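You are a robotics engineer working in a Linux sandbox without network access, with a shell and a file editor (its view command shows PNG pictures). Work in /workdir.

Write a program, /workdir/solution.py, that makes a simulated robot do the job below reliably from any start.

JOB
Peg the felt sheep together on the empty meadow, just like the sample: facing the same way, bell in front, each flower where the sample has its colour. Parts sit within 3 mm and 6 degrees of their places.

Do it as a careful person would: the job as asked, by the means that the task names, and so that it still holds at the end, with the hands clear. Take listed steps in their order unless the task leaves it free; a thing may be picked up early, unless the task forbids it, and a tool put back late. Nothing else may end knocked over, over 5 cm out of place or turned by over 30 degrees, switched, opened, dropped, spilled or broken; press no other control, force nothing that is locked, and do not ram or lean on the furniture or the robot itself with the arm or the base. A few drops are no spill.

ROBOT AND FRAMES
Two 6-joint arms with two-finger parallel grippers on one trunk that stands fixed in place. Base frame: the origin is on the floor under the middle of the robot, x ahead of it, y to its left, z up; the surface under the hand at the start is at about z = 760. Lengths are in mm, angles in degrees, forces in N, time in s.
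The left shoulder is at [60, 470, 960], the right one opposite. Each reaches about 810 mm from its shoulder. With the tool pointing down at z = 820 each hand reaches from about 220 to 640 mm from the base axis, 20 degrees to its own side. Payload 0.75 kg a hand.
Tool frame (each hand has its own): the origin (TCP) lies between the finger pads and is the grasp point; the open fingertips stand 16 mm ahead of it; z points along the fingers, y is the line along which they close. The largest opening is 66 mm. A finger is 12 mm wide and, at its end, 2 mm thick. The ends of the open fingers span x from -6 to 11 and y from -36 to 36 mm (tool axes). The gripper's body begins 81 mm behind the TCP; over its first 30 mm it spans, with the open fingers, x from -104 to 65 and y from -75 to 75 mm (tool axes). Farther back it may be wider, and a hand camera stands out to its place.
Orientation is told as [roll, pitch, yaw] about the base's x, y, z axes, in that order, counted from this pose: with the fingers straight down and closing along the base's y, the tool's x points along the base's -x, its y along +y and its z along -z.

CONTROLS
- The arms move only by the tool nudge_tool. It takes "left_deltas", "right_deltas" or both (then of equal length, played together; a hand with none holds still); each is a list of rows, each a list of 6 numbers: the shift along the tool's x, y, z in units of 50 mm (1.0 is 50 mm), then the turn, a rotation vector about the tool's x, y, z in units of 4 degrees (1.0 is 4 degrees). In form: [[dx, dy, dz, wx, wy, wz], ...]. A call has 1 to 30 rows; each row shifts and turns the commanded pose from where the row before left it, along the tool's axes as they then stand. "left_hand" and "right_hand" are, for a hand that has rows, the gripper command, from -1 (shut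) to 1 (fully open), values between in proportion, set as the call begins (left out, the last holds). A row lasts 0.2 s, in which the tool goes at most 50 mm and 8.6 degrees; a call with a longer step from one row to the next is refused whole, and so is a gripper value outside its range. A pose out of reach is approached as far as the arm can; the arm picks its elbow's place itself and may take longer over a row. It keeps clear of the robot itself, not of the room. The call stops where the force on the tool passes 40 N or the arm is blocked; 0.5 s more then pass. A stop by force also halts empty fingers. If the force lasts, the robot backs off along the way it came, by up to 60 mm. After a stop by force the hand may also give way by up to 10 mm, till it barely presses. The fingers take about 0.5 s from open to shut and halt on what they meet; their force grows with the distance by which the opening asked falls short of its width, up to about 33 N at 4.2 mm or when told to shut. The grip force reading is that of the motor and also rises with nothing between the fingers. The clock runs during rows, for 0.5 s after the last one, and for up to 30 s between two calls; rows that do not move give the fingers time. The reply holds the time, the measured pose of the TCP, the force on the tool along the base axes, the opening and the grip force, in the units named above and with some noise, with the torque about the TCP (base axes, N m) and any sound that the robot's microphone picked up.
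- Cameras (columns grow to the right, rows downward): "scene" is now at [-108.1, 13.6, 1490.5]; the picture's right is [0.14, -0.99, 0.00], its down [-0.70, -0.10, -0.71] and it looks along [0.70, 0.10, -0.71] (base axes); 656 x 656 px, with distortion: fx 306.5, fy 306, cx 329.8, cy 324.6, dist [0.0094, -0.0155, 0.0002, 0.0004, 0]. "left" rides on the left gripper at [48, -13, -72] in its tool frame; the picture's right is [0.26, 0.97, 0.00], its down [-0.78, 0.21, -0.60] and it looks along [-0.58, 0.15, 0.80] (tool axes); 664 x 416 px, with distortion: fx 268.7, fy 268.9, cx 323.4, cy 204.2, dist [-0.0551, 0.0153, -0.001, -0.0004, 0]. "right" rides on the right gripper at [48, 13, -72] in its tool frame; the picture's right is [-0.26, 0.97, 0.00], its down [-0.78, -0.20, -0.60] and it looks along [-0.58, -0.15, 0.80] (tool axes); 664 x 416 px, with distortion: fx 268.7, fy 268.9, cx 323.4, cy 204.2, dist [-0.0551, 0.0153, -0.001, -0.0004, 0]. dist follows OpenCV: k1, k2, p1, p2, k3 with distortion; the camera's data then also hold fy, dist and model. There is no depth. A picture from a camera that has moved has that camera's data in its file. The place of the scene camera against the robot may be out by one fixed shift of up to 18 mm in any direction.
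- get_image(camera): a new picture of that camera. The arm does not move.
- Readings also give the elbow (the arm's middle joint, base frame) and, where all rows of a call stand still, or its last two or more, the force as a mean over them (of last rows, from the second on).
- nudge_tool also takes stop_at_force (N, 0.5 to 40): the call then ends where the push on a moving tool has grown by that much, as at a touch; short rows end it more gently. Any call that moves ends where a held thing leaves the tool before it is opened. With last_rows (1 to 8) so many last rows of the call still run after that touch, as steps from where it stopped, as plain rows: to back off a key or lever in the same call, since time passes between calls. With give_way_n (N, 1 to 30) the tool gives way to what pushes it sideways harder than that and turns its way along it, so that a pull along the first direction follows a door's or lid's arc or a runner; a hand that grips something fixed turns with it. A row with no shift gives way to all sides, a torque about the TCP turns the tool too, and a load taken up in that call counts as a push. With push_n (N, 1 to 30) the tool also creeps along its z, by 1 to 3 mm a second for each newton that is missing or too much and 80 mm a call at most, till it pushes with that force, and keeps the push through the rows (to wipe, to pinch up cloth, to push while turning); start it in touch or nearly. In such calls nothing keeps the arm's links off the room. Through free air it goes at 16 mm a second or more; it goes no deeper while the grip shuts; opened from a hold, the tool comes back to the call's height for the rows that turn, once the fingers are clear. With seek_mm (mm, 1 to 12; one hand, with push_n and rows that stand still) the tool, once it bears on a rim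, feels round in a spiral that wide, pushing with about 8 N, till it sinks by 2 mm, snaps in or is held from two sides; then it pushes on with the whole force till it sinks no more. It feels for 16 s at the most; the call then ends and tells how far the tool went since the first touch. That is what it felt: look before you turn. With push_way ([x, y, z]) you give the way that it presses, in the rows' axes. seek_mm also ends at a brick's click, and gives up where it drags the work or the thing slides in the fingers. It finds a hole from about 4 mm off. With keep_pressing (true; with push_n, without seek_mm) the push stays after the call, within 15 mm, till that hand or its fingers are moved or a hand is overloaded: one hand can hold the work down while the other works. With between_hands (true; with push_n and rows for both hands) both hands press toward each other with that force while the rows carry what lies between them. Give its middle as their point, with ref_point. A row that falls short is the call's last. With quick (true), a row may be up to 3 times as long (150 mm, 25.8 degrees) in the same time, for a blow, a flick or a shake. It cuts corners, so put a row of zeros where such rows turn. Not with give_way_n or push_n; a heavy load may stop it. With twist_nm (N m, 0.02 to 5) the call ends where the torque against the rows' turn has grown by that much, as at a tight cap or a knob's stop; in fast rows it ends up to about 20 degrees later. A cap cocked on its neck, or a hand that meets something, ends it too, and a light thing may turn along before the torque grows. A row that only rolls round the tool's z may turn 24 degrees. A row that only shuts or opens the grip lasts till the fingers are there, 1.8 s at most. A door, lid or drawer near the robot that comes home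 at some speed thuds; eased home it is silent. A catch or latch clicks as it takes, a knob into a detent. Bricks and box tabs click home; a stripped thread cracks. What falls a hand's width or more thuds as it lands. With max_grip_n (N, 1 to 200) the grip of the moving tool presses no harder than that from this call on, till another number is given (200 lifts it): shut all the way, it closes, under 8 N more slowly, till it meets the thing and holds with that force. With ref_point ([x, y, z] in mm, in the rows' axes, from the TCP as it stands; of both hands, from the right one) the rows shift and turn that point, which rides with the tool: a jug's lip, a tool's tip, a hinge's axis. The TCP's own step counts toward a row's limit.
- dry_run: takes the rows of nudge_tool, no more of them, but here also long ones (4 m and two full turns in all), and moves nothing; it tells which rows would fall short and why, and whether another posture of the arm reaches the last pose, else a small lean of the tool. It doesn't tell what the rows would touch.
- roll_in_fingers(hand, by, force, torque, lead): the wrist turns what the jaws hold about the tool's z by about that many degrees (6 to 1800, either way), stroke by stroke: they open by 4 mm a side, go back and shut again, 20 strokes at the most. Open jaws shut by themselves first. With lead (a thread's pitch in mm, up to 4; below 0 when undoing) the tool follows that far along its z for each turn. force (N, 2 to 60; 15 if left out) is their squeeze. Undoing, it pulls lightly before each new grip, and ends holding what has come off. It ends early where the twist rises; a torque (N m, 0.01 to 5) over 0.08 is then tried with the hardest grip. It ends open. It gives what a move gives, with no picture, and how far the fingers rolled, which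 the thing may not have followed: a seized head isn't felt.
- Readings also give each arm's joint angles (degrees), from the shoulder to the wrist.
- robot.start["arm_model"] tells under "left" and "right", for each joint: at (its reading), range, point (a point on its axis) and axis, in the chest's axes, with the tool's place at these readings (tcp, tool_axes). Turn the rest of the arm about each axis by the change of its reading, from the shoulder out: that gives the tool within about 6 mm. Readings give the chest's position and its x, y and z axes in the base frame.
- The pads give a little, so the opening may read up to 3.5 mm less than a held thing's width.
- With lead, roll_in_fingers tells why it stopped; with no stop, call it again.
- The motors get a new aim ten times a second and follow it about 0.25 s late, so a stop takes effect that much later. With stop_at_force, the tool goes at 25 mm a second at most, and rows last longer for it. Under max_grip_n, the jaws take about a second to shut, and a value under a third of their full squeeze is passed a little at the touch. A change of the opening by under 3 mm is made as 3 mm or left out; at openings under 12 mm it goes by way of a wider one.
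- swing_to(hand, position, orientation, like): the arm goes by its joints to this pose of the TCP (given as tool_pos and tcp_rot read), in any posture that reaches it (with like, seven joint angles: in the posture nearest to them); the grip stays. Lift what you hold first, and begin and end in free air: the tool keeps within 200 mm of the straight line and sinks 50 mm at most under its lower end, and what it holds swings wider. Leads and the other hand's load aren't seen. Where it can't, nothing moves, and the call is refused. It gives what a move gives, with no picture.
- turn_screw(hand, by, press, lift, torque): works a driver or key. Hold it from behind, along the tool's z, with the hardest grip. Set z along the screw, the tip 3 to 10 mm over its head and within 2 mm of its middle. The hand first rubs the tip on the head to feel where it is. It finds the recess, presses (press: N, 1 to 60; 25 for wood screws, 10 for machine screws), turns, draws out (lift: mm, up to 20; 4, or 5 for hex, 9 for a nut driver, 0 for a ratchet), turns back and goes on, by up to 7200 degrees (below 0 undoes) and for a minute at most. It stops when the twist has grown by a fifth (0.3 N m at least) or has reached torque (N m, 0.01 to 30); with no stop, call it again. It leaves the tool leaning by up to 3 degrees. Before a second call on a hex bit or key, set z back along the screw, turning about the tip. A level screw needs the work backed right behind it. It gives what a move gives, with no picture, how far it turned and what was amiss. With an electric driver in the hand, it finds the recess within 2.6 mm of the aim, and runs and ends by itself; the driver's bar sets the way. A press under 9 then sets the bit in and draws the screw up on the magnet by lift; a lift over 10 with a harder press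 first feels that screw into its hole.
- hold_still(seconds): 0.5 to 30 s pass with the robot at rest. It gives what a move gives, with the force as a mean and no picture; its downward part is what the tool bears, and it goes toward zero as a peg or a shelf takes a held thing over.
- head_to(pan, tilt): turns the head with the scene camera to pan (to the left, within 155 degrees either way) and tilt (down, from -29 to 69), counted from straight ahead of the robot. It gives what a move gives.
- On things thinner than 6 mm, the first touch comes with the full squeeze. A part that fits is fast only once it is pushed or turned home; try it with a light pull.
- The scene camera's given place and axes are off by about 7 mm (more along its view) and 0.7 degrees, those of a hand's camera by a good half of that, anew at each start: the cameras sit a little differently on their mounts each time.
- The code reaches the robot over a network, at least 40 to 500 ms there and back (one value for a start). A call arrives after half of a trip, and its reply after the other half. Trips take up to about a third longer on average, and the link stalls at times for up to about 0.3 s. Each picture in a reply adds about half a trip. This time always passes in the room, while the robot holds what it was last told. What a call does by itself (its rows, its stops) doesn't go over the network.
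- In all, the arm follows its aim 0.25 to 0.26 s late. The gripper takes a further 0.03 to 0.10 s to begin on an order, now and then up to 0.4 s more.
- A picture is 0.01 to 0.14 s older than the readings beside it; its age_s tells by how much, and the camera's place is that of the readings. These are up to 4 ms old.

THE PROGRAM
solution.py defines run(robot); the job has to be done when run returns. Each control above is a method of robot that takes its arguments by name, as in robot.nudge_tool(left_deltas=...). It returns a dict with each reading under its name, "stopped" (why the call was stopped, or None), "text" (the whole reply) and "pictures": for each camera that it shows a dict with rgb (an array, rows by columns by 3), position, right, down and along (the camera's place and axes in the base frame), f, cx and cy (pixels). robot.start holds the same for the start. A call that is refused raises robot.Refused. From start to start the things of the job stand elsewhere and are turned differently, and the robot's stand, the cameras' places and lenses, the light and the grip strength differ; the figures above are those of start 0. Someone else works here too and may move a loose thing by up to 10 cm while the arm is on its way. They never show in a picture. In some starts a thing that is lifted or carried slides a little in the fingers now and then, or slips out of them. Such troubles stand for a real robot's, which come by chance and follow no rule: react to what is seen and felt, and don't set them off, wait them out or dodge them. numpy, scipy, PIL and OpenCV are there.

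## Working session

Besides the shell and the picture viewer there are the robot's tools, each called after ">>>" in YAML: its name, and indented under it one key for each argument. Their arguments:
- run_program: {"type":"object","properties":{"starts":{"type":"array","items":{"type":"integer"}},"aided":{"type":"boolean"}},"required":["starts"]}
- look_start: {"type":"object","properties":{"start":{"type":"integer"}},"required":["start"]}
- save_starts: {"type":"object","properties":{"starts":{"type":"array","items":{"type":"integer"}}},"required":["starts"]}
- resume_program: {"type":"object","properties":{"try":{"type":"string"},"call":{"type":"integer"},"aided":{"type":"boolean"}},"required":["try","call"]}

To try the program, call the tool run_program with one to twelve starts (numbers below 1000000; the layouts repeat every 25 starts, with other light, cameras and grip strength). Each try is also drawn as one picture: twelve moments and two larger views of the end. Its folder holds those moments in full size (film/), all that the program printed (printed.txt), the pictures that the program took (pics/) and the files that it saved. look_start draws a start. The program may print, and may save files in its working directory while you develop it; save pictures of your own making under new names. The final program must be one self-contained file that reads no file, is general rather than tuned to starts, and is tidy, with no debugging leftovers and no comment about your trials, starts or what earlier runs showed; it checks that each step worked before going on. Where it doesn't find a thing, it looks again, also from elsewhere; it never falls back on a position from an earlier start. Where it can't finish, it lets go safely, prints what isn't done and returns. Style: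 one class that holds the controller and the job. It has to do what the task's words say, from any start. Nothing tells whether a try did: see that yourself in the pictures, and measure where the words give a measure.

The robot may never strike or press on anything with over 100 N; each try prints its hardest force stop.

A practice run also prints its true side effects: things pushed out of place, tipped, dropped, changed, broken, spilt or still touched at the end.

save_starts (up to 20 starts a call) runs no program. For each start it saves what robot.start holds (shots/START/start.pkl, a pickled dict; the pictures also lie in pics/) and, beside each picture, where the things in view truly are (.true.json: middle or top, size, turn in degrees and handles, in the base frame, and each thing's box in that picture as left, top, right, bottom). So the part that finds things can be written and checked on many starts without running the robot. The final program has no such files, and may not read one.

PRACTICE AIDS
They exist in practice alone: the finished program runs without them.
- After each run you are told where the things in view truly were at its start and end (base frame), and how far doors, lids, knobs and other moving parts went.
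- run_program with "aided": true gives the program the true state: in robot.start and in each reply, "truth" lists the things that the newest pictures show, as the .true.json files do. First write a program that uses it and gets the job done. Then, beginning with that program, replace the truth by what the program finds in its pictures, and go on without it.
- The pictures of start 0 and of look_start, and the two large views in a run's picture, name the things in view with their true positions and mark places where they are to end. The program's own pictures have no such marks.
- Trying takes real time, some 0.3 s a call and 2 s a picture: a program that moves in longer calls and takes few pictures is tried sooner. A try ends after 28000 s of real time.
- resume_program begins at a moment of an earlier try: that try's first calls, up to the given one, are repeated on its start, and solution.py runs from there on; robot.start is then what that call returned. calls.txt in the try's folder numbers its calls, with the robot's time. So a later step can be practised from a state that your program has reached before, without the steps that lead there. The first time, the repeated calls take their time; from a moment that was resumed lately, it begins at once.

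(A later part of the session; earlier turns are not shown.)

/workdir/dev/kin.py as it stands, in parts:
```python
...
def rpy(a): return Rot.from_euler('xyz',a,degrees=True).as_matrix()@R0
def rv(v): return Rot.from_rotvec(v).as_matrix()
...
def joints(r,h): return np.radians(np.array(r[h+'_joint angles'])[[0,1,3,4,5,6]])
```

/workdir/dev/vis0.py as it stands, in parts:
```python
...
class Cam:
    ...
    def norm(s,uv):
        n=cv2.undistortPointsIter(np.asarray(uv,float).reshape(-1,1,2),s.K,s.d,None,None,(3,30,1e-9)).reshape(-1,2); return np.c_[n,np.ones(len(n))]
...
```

View /workdir/v_a.png

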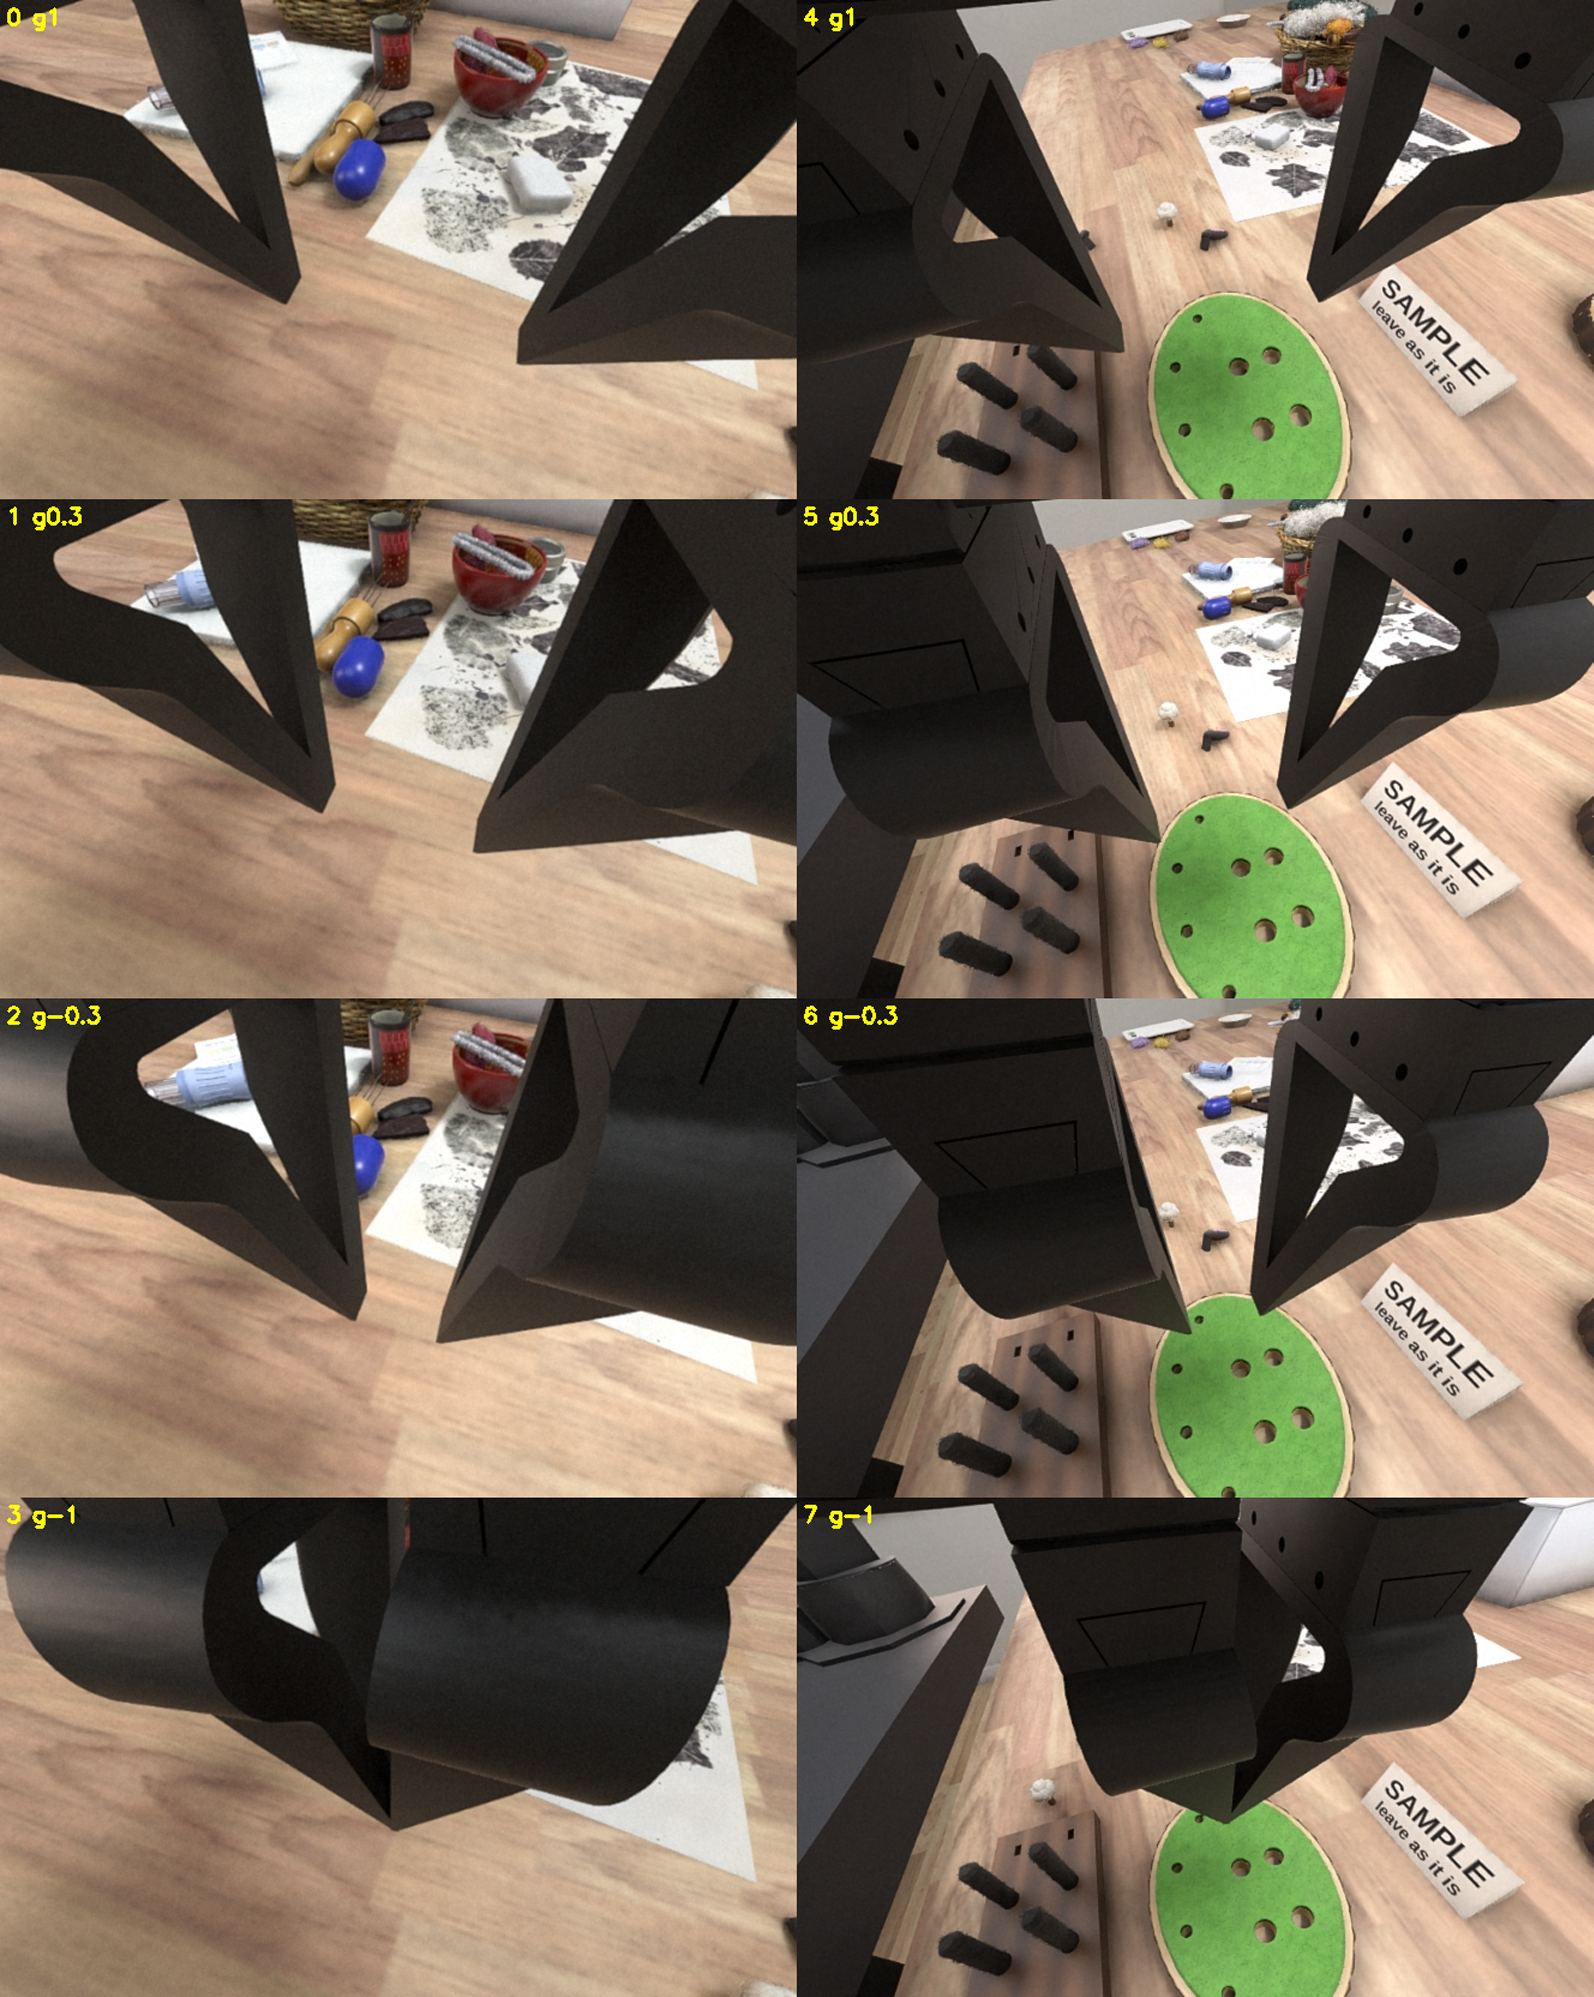

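View /workdir/v_b.png

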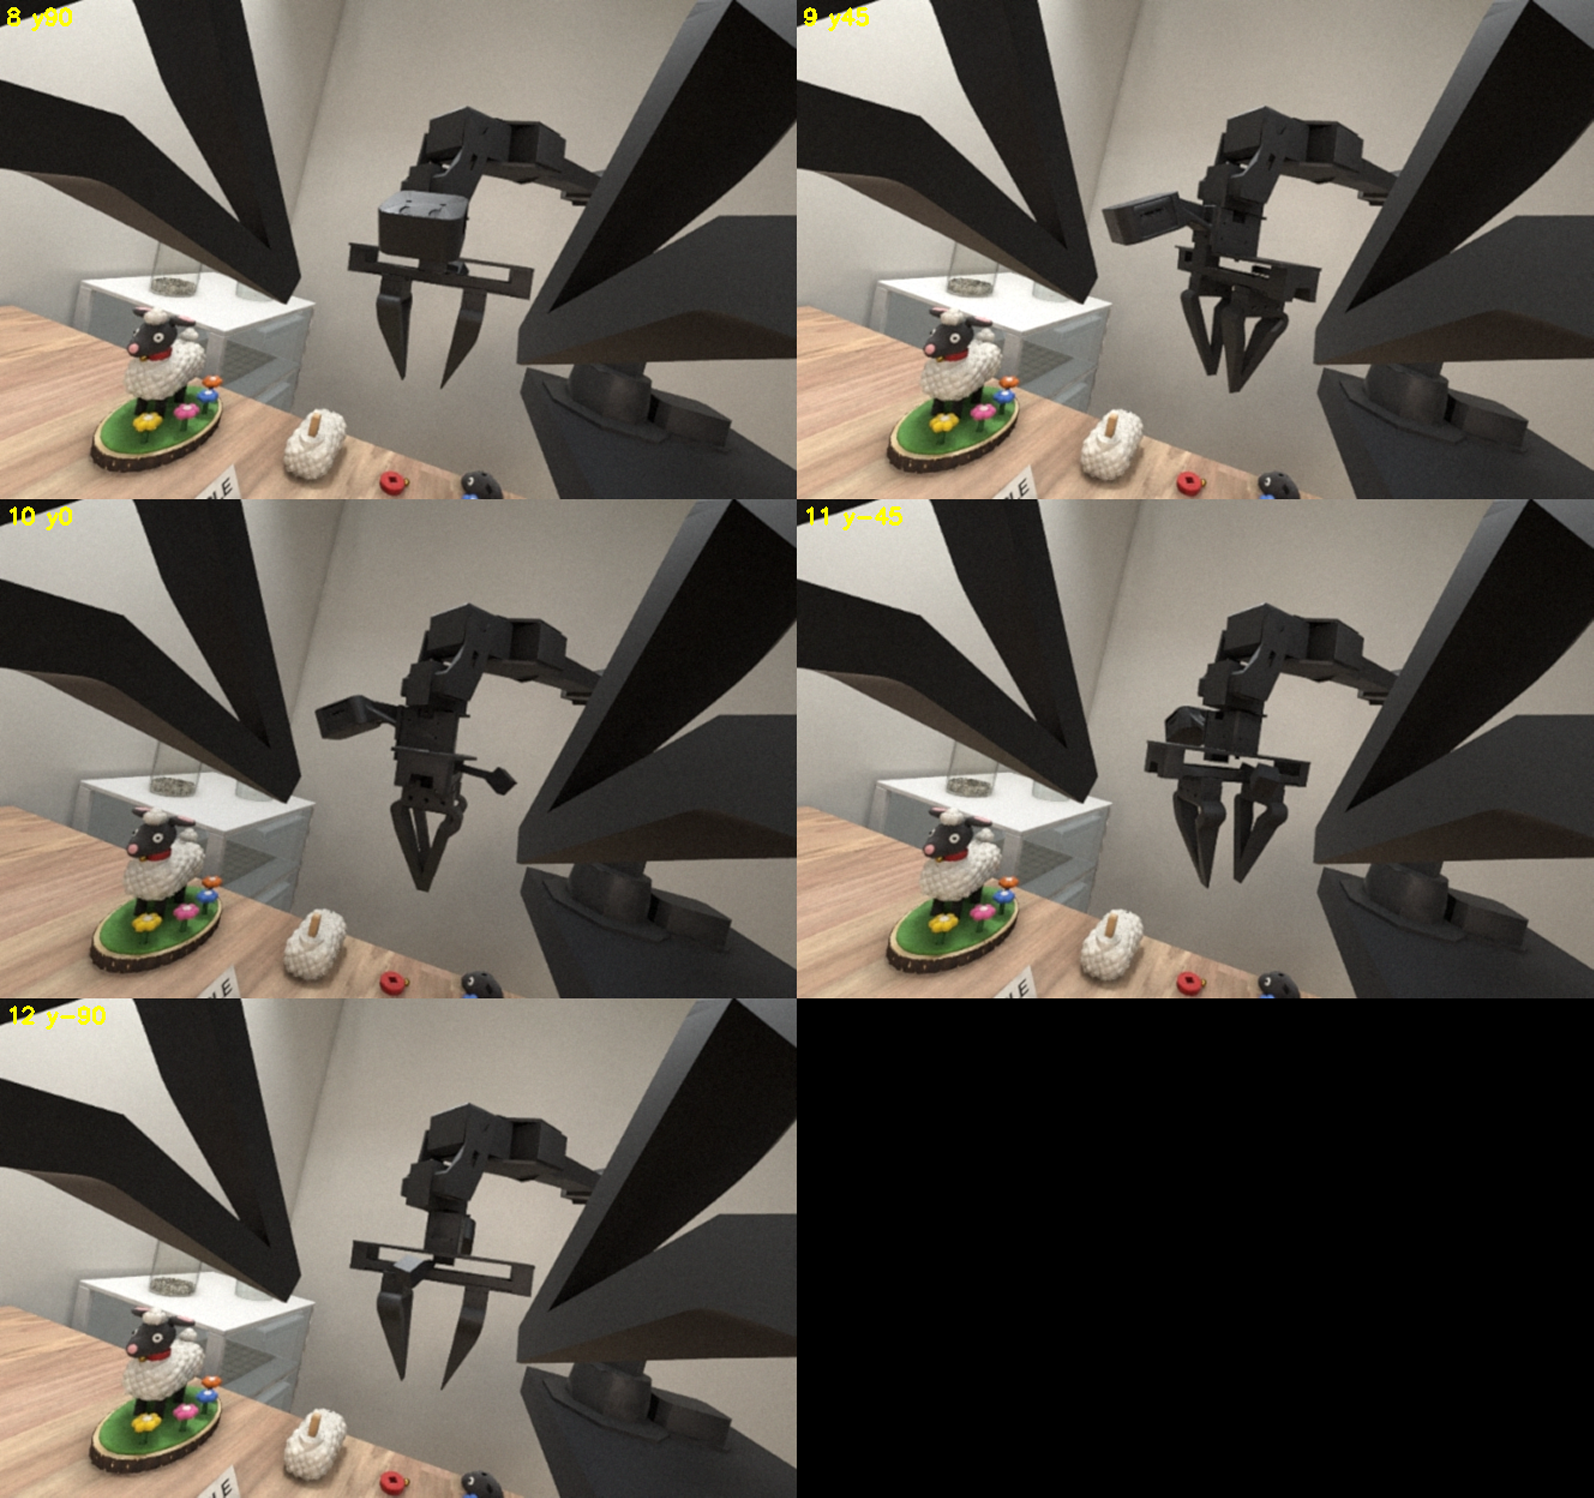

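```bash
cd /workdir; cat > dev/t8.py <<'E'
import pickle,sys; sys.path.insert(0,'dev')
from kin import *; from vis0 import *
from scipy.optimize import least_squares
np.set_printoptions(precision=2,suppress=True,linewidth=170)
L=pickle.load(open('runs/006_start5/log.pkl','rb'))
S=[]
for i,(t,r) in enumerate(L):
    if t.startswith('pic g'):
        (h,p),=r['pictures'].items();S.append((h,Cam(p),L[i-1][1]))
# rough corners in the upright 1.2x sheet: (upper corner, lower corner, far point of upper edge, far point of lower edge) for image-left and image-right finger
C={0:[[(300,277),(288,303),(262,100),(170,232)],[(518,330),(517,364),(560,252),(640,361)]],
1:[[(334,285),(322,312),(322,100),(210,245)],[(483,315),(474,352),(527,205),(590,343)]],
2:[[(366,292),(356,321),(382,100),(250,255)],[(443,308),(438,343),(475,210),(560,326)]],
4:[[(325,324),(326,351),(250,170),(200,330)],[(510,278),(522,301),(535,180),(640,225)]],
5:[[(362,312),(361,341),(310,170),(260,328)],[(480,283),(490,308),(495,180),(600,240)]],
6:[[(389,305),(393,334),(350,150),(280,313)],[(454,292),(462,316),(463,150),(570,255)]]}
def line(g,a,b):
    for it in range(3):
        d=(b-a)/np.linalg.norm(b-a);n=np.array([-d[1],d[0]]);l=np.linalg.norm(b-a)
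        s=np.linspace(3,l-3,20);t=np.arange(-4,4.01,.25);P=a+s[:,None,None]*d+t[None,:,None]*n
        v=ndi.map_coordinates(g,[P[...,1],P[...,0]],order=1);lo=v[:,:3].mean(1);hi=v[:,-3:].mean(1)
        off=4-8*((v-lo[:,None])/(hi-lo)[:,None]).clip(0,1).mean(1);ok=abs(hi-lo)>25
        k=np.polyfit(s[ok],off[ok],1);e=off-np.polyval(k,s);ok&=abs(e)<max(0.3,2*np.median(abs(e[ok])));k=np.polyfit(s[ok],off[ok],1)
        pts=(a+s[:,None]*d+off[:,None]*n)[ok]
        a,b=a+n*k[1],b+n*np.polyval(k,l)
    return pts,e[ok].std()
obs=[]
for i,cs in C.items():
    h,cam,r=S[i];g=cam.rgb.astype(float).mean(2);p=np.array(r[h+'_tool_pos']);R=rpy(r[h+'_tcp_rot']);w=r[h+'_gripper_width']
    m=R.T@(cam.C-p);M=R.T@cam.R
    print(i,h,w,m,np.degrees(Rot.from_matrix(M).as_rotvec()),cam.K[0],cam.K[1])
    for c,sg in zip(cs,(1,-1)):
        c=np.array([663,415])-np.array(c)/1.2
        for k,(a,b) in enumerate(((0,1),(0,2),(1,3))):
            pts,sd=line(g,c[a],c[b]);obs.append((h,w,sg,k,cam.norm(pts),m,M))
def model(x):  # upper corner, lower corner, far points at z=-24; y from the pad plane
    return np.array([[-6,0,16],[6,x[0],16+x[1]],[x[2],x[3],-24],[x[4],x[5],-24]])
def res(x):
    V=model(x);o=[]
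    for h,w,sg,k,n,m,M in obs:
        y=x[6:12] if h=='left' else x[12:18]
        W=V+[0,w/2+x[18],0];W[:,1]*=sg;W[:2,0]*=x[19];X=(W-m-y[:3])@(rv(np.radians(y[3:]))@M)
        a,b=((0,1),(0,2),(1,3))[k];l=np.cross(X[a],X[b]);o.append(n@l/np.linalg.norm(l[:2])*269)
    return np.r_[np.concatenate(o),x[9:12]/0.4,x[15:18]/0.4,x[1]/0.1]
o=least_squares(res,np.r_[2,0,-15,0,20,15,np.zeros(13),1],loss='soft_l1',f_scale=0.5);print(model(o.x),o.x[6:],o.fun.std())
i=0
for h,w,sg,k,n,m,M in obs: print(h,w,sg,k,o.fun[i:i+len(n)][[0,len(n)//2,-1]]);i+=len(n)
E
python3 dev/t8.py
```

```text
0 left 66.0 [ 49.44 -13.32 -72.42] [-31.29 -23.82  72.42] [268.7   0.  323.4] [  0.  268.9 204.2]
1 left 42.9 [ 49.28 -12.96 -72.03] [-31.25 -23.91  72.38] [268.7   0.  323.4] [  0.  268.9 204.2]
2 left 23.1 [ 49.43 -13.   -71.92] [-31.29 -23.93  72.43] [268.7   0.  323.4] [  0.  268.9 204.2]
4 right 66.0 [ 48.85  12.98 -73.08] [-25.81 -33.53 100.72] [268.7   0.  323.4] [  0.  268.9 204.2]
5 right 42.9 [ 48.86  13.3  -72.86] [-25.87 -33.45 100.68] [268.7   0.  323.4] [  0.  268.9 204.2]
6 right 23.1 [ 48.48  13.41 -72.59] [-25.85 -33.43 100.69] [268.7   0.  323.4] [  0.  268.9 204.2]
[[ -6.     0.    16.  ]
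 [  6.     0.15  16.02]
 [-19.57   3.81 -24.  ]
 [ 12.28  19.66 -24.  ]] [-12.34   0.53   4.57   0.13   0.27  -0.13  -3.7    3.63  -8.48  -0.47  -0.14  -0.12  -0.17   0.83] 2.6993081082070334
left 66.0 1 0 [-0.01 -0.12 -0.25]
left 66.0 1 1 [ 0.54 -0.11 -0.31]
left 66.0 1 2 [ 0.76 -0.04 -0.37]
left 66.0 -1 0 [-0.39 -0.55 -0.41]
left 66.0 -1 1 [0.15 0.14 0.15]
left 66.0 -1 2 [ 0.04  0.14 -0.12]
left 42.9 1 0 [0.24 0.36 0.11]
left 42.9 1 1 [-0.06 -0.18 10.29]
left 42.9 1 2 [ 0.5   0.07 -0.27]
left 42.9 -1 0 [0.29 0.31 0.24]
left 42.9 -1 1 [-0.29 -0.47 -0.56]
left 42.9 -1 2 [-0.17 -0.35 -0.74]
left 23.1 1 0 [ 0.17  0.03 -0.02]
left 23.1 1 1 [-0.08 10.94 21.92]
left 23.1 1 2 [ 0.31 -0.11 -0.54]
left 23.1 -1 0 [0.4  0.32 0.21]
left 23.1 -1 1 [-0.21  0.25  1.06]
left 23.1 -1 2 [ 0.84  0.35 -0.02]
right 66.0 1 0 [-0.77 -0.8  -0.89]
right 66.0 1 1 [1.07 1.31 1.84]
right 66.0 1 2 [-0.13  0.12  0.14]
right 66.0 -1 0 [-1.17 -0.8  -0.85]
right 66.0 -1 1 [0.31 0.94 1.67]
right 66.0 -1 2 [ -0.42 -10.29 -16.93]
right 42.9 1 0 [ 0.31  0.32 -0.38]
right 42.9 1 1 [-0.39 -0.28 -0.06]
right 42.9 1 2 [-1.14 -0.88 -0.79]
right 42.9 -1 0 [0.22 0.03 0.25]
right 42.9 -1 1 [-0.34  0.27  0.77]
right 42.9 -1 2 [-0.45  0.52  1.03]
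right 23.1 1 0 [1.55 1.19 0.58]
right 23.1 1 1 [-0.95 -0.5  -0.2 ]
right 23.1 1 2 [-0.72  0.2   0.74]
right 23.1 -1 0 [1.18 0.64 0.8 ]
right 23.1 -1 1 [-1.25 -0.09  0.98]
right 23.1 -1 2 [-0.99 -0.33  0.2 ]
```

```bash
cd /workdir; cat > dev/t9.py <<'E'
import pickle,sys; sys.path.insert(0,'dev')
from kin import *; from vis0 import *
np.set_printoptions(precision=3,suppress=True,linewidth=170)
for s in list(range(0,8))+[25,26,27]:
    r=pickle.load(open(f'shots/{s}/start.pkl','rb'))
    for h in('left','right'):
        cam=Cam(r['pictures'][h]);p=np.array(r[h+'_tool_pos']);R=rpy(r[h+'_tcp_rot'])
        print(s,h,R.T@(cam.C-p),np.degrees(Rot.from_matrix(R.T@cam.R).as_rotvec()),cam.K[[0,1,0,1],[0,1,2,2]],cam.d,cam.rgb.shape)
    cam=Cam(r['pictures']['scene']);print('   scene',cam.C,cam.K[[0,1,0,1],[0,1,2,2]])
E
python3 dev/t9.py
```

```text
0 left [ 48.959 -13.795 -72.485] [-31.159 -24.099  72.413] [268.7 268.9 323.4 204.2] [-0.055  0.015 -0.001 -0.     0.   ] (416, 664, 3)
0 right [ 48.478  12.459 -72.805] [-25.66  -33.469 100.74 ] [268.7 268.9 323.4 204.2] [-0.055  0.015 -0.001 -0.     0.   ] (416, 664, 3)
   scene [-108.1   13.6 1490.5] [306.5 306.  329.8 324.6]
1 left [ 49.338 -12.098 -72.04 ] [-31.21  -23.986  72.456] [268.7 268.9 323.4 204.2] [-0.055  0.015 -0.001 -0.     0.   ] (416, 664, 3)
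1 right [ 48.847  13.161 -72.891] [-25.747 -33.442 100.884] [268.7 268.9 323.4 204.2] [-0.055  0.015 -0.001 -0.     0.   ] (416, 664, 3)
   scene [-114.6   -2.1 1480.3] [332.  331.5 329.8 324.6]
2 left [ 49.227 -13.69  -71.98 ] [-31.314 -24.099  72.425] [268.7 268.9 323.4 204.2] [-0.055  0.015 -0.001 -0.     0.   ] (416, 664, 3)
2 right [ 48.596  12.241 -72.83 ] [-25.807 -33.435 100.738] [268.7 268.9 323.4 204.2] [-0.055  0.015 -0.001 -0.     0.   ] (416, 664, 3)
   scene [-124.7   -2.6 1469.3] [315.4 314.9 329.8 324.6]
3 left [ 48.114 -11.394 -71.927] [-31.186 -24.09   72.418] [268.7 268.9 323.4 204.2] [-0.055  0.015 -0.001 -0.     0.   ] (416, 664, 3)
3 right [ 48.54   13.424 -72.832] [-25.643 -33.457 100.835] [268.7 268.9 323.4 204.2] [-0.055  0.015 -0.001 -0.     0.   ] (416, 664, 3)
   scene [-113.6  -24.2 1485.6] [335.  334.5 329.8 324.6]
4 left [ 47.433 -13.021 -72.346] [-31.124 -23.968  72.505] [268.7 268.9 323.4 204.2] [-0.055  0.015 -0.001 -0.     0.   ] (416, 664, 3)
4 right [ 47.615  12.779 -72.658] [-25.595 -33.404 100.818] [268.7 268.9 323.4 204.2] [-0.055  0.015 -0.001 -0.     0.   ] (416, 664, 3)
   scene [-130.     4.7 1464.6] [299.2 298.7 329.8 324.6]
5 left [ 48.866 -13.041 -72.33 ] [-31.287 -23.828  72.405] [268.7 268.9 323.4 204.2] [-0.055  0.015 -0.001 -0.     0.   ] (416, 664, 3)
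5 right [ 48.84   12.502 -72.638] [-25.848 -33.261 100.816] [268.7 268.9 323.4 204.2] [-0.055  0.015 -0.001 -0.     0.   ] (416, 664, 3)
   scene [-109.7  -13.1 1488.1] [331.8 331.3 329.8 324.6]
6 left [ 48.513 -11.182 -72.224] [-31.157 -24.02   72.364] [268.7 268.9 323.4 204.2] [-0.055  0.015 -0.001 -0.     0.   ] (416, 664, 3)
6 right [ 48.799  13.222 -72.959] [-25.767 -33.386 100.735] [268.7 268.9 323.4 204.2] [-0.055  0.015 -0.001 -0.     0.   ] (416, 664, 3)
   scene [-125.3    2.3 1468.8] [300.1 299.6 329.8 324.6]
7 left [ 49.455 -13.515 -71.963] [-31.156 -23.912  72.377] [268.7 268.9 323.4 204.2] [-0.055  0.015 -0.001 -0.     0.   ] (416, 664, 3)
7 right [ 48.669  12.427 -72.632] [-25.717 -33.377 100.715] [268.7 268.9 323.4 204.2] [-0.055  0.015 -0.001 -0.     0.   ] (416, 664, 3)
   scene [-126.5  -18.6 1469.6] [337.  336.5 329.8 324.6]
25 left [ 47.463 -11.506 -72.056] [-31.129 -24.078  72.28 ] [268.7 268.9 323.4 204.2] [-0.055  0.015 -0.001 -0.     0.   ] (416, 664, 3)
25 right [ 48.271  13.433 -72.745] [-25.694 -33.497 100.68 ] [268.7 268.9 323.4 204.2] [-0.055  0.015 -0.001 -0.     0.   ] (416, 664, 3)
   scene [-122.8   -3.6 1471.2] [336.4 335.9 329.8 324.6]
26 left [ 48.777 -13.669 -72.169] [-31.087 -24.005  72.406] [268.7 268.9 323.4 204.2] [-0.055  0.015 -0.001 -0.     0.   ] (416, 664, 3)
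26 right [ 48.57   12.227 -72.63 ] [-25.699 -33.415 100.741] [268.7 268.9 323.4 204.2] [-0.055  0.015 -0.001 -0.     0.   ] (416, 664, 3)
   scene [-124.     5.8 1470.2] [341.2 340.7 329.8 324.6]
27 left [ 46.803 -13.479 -72.086] [-31.017 -24.001  72.524] [268.7 268.9 323.4 204.2] [-0.055  0.015 -0.001 -0.     0.   ] (416, 664, 3)
27 right [ 47.978  12.528 -72.937] [-25.579 -33.395 100.913] [268.7 268.9 323.4 204.2] [-0.055  0.015 -0.001 -0.     0.   ] (416, 664, 3)
   scene [-126.6  -15.1 1468.7] [356.3 355.7 329.8 324.6]
```

```bash
cd /workdir; cat > dev/t10.py <<'E'
import pickle,sys; sys.path.insert(0,'dev')
from kin import *; from vis0 import *
np.set_printoptions(precision=2,suppress=True,linewidth=170)
for run in('005_start5','004_start5'):
  L=pickle.load(open(f'runs/{run}/log.pkl','rb'))
  for i,(t,r) in enumerate(L):
    if t.startswith('pic'):
        (h,p),=r['pictures'].items()
        if h!='right': continue
        cam=Cam(p);r=L[i-1][1];p=np.array(r[h+'_tool_pos']);R=rpy(r[h+'_tcp_rot'])
        print(h,R.T@(cam.C-p),np.degrees(Rot.from_matrix(R.T@cam.R).as_rotvec()),R@(R.T@(cam.C-p)-[48,13,-72]),np.degrees(joints(r,h)))
E
python3 dev/t10.py
```

```text
right [ 48.78  13.11 -72.71] [-25.81 -33.3  100.75] [-0.61 -0.57  0.64] [50.5 44.  63.5  0.6 67.8  0.4]
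right [ 48.8   13.04 -72.57] [-25.94 -33.44 100.7 ] [-0.57 -0.61  0.53] [51.  45.  62.1  1.7 69.7  1.7]
right [ 48.75  12.94 -72.81] [-25.94 -33.31 100.75] [-0.45 -0.64  0.78] [51.4 45.7 61.3  2.9 71.   2.6]
right [ 48.93  12.8  -72.55] [-25.85 -33.4  100.73] [-0.46 -0.87  0.49] [51.4 45.7 61.7  2.1 69.6  2. ]
right [ 48.74  12.87 -72.92] [-25.82 -33.35 100.76] [-0.39 -0.7   0.87] [51.1 45.6 62.9  0.9 68.1  0.5]
right [ 48.58  12.81 -73.01] [-25.86 -33.4  100.79] [-0.27 -0.62  0.97] [50.8 44.9 63.6 -0.7 67.2 -0.2]
right [ 48.77  13.12 -72.87] [-25.79 -33.33 100.78] [-0.63 -0.58  0.79] [50.3 44.4 64.6 -1.8 65.9 -1.3]
right [ 48.79  13.04 -72.95] [-25.82 -33.38 100.79] [-0.6  -0.66  0.86] [49.7 43.9 65.1 -2.8 65.  -2.8]
right [ 48.72  12.9  -72.85] [-25.84 -33.42 100.75] [-0.43 -0.67  0.78] [49.7 43.8 65.  -1.7 65.7 -2.3]
right [ 48.6   13.11 -72.93] [-25.82 -33.28 100.79] [-0.52 -0.46  0.87] [50.1 43.8 64.1 -0.9 67.1 -1. ]
right [ 48.52  12.75 -72.75] [-25.95 -33.34 100.76] [-0.18 -0.6   0.71] [50.4 44.2 63.   0.5 68.7  0.3]
right [ 48.85  13.11 -72.74] [-25.85 -33.43 100.79] [-0.75 -0.73  0.43] [50.6 35.6 82.1 -0.1 43.5  0.2]
right [ 48.39  13.24 -72.99] [-25.7  -33.43 100.68] [-0.09 -0.46  0.99] [ 50.2  48.2  56.4   0.   75.3 -59.6]
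right [ 49.05  12.44 -72.8 ] [-25.61 -33.31 100.8 ] [-1.13 -0.39  0.8 ] [50.3 48.6 55.7  0.  75.7 59.5]
right [ 48.63  13.09 -72.95] [-25.87 -33.4  100.87] [-0.76 -0.78  0.35] [ 50.8  28.4 100.2   0.1  12.6  -0.1]
right [ 48.41  12.7  -72.95] [-25.65 -33.38 100.62] [0.47 0.22 0.95] [  50.2   47.5   55.6    0.3   77.  -119.5]
right [ 47.76  12.74 -72.78] [-25.52 -33.29 100.72] [-0.36  0.01  0.78] [  50.3   47.8   55.2   -0.1   77.  -175. ]
right [ 48.15  13.26 -72.97] [-25.6  -33.54 100.74] [ 0.04 -0.28  0.98] [  50.5   47.7   53.1   -0.4   80.1 -105.5]
right [ 48.75  12.86 -73.14] [-25.82 -33.37 100.87] [-1.03 -0.25  0.87] [ 57.2  37.1  57.8 -19.4  79.1  43.6]
right [ 48.45  13.05 -72.48] [-25.79 -33.27 100.74] [-0.45  0.05  0.48] [51.5 43.3 53.9  0.1 83.2 51.4]
right [ 48.85  12.88 -72.6 ] [-25.81 -33.25 100.78] [-0.85 -0.12  0.6 ] [51.5 47.6 59.   0.1 73.1 51.4]
right [ 48.72  12.34 -72.93] [-25.77 -33.19 100.72] [-0.71 -0.65  0.95] [32.6 38.  69.9  0.2 73.2 32.7]
right [ 48.79  12.42 -72.68] [-25.83 -33.28 100.77] [-0.78 -0.58  0.69] [ 39.7  28.7 100.2   0.3  51.9  39.5]
right [ 48.8   12.45 -72.89] [-25.77 -33.19 100.76] [-0.79 -0.53  0.91] [39.7 23.3 99.1  0.3 58.8 39.6]
right [ 48.8   12.59 -72.57] [-25.8  -33.31 100.77] [-0.8  -0.41  0.57] [ 47.2  12.1 122.9   0.2  45.3  47.1]
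right [ 48.73  13.19 -72.71] [-25.82 -33.37 100.69] [-0.53 -0.53  0.71] [ 47.3  11.9 123.3   0.   45.1 -12.3]
right [ 48.57  12.77 -73.13] [-25.73 -33.24 100.91] [-0.56 -0.22  1.14] [ 47.3   3.5 118.9   0.1  58.5  46.8]
right [ 48.35  12.86 -72.56] [-25.81 -33.21 100.74] [-0.35 -0.13  0.56] [ 56.3  21.3 105.3   0.   53.7  56.2]
right [ 48.81  12.29 -73.09] [-25.73 -33.31 100.73] [-0.8  -0.69  1.11] [ 56.4  16.5 101.2   0.   63.5  56.5]
right [ 48.63  12.6  -72.77] [-25.8  -33.27 100.69] [-0.62 -0.39  0.77] [41.3 34.  51.5  0.1 94.8 41.4]
right [ 48.41  12.32 -72.51] [-25.88 -33.37 100.84] [-0.55 -0.68  0.35] [ 39.2  41.   45.2 -12.1  79.   39.9]
right [ 48.6   12.35 -72.84] [-25.89 -33.33 100.86] [-0.93 -0.64  0.46] [ 40.1  40.7  65.6 -22.9  53.4  50.5]
```

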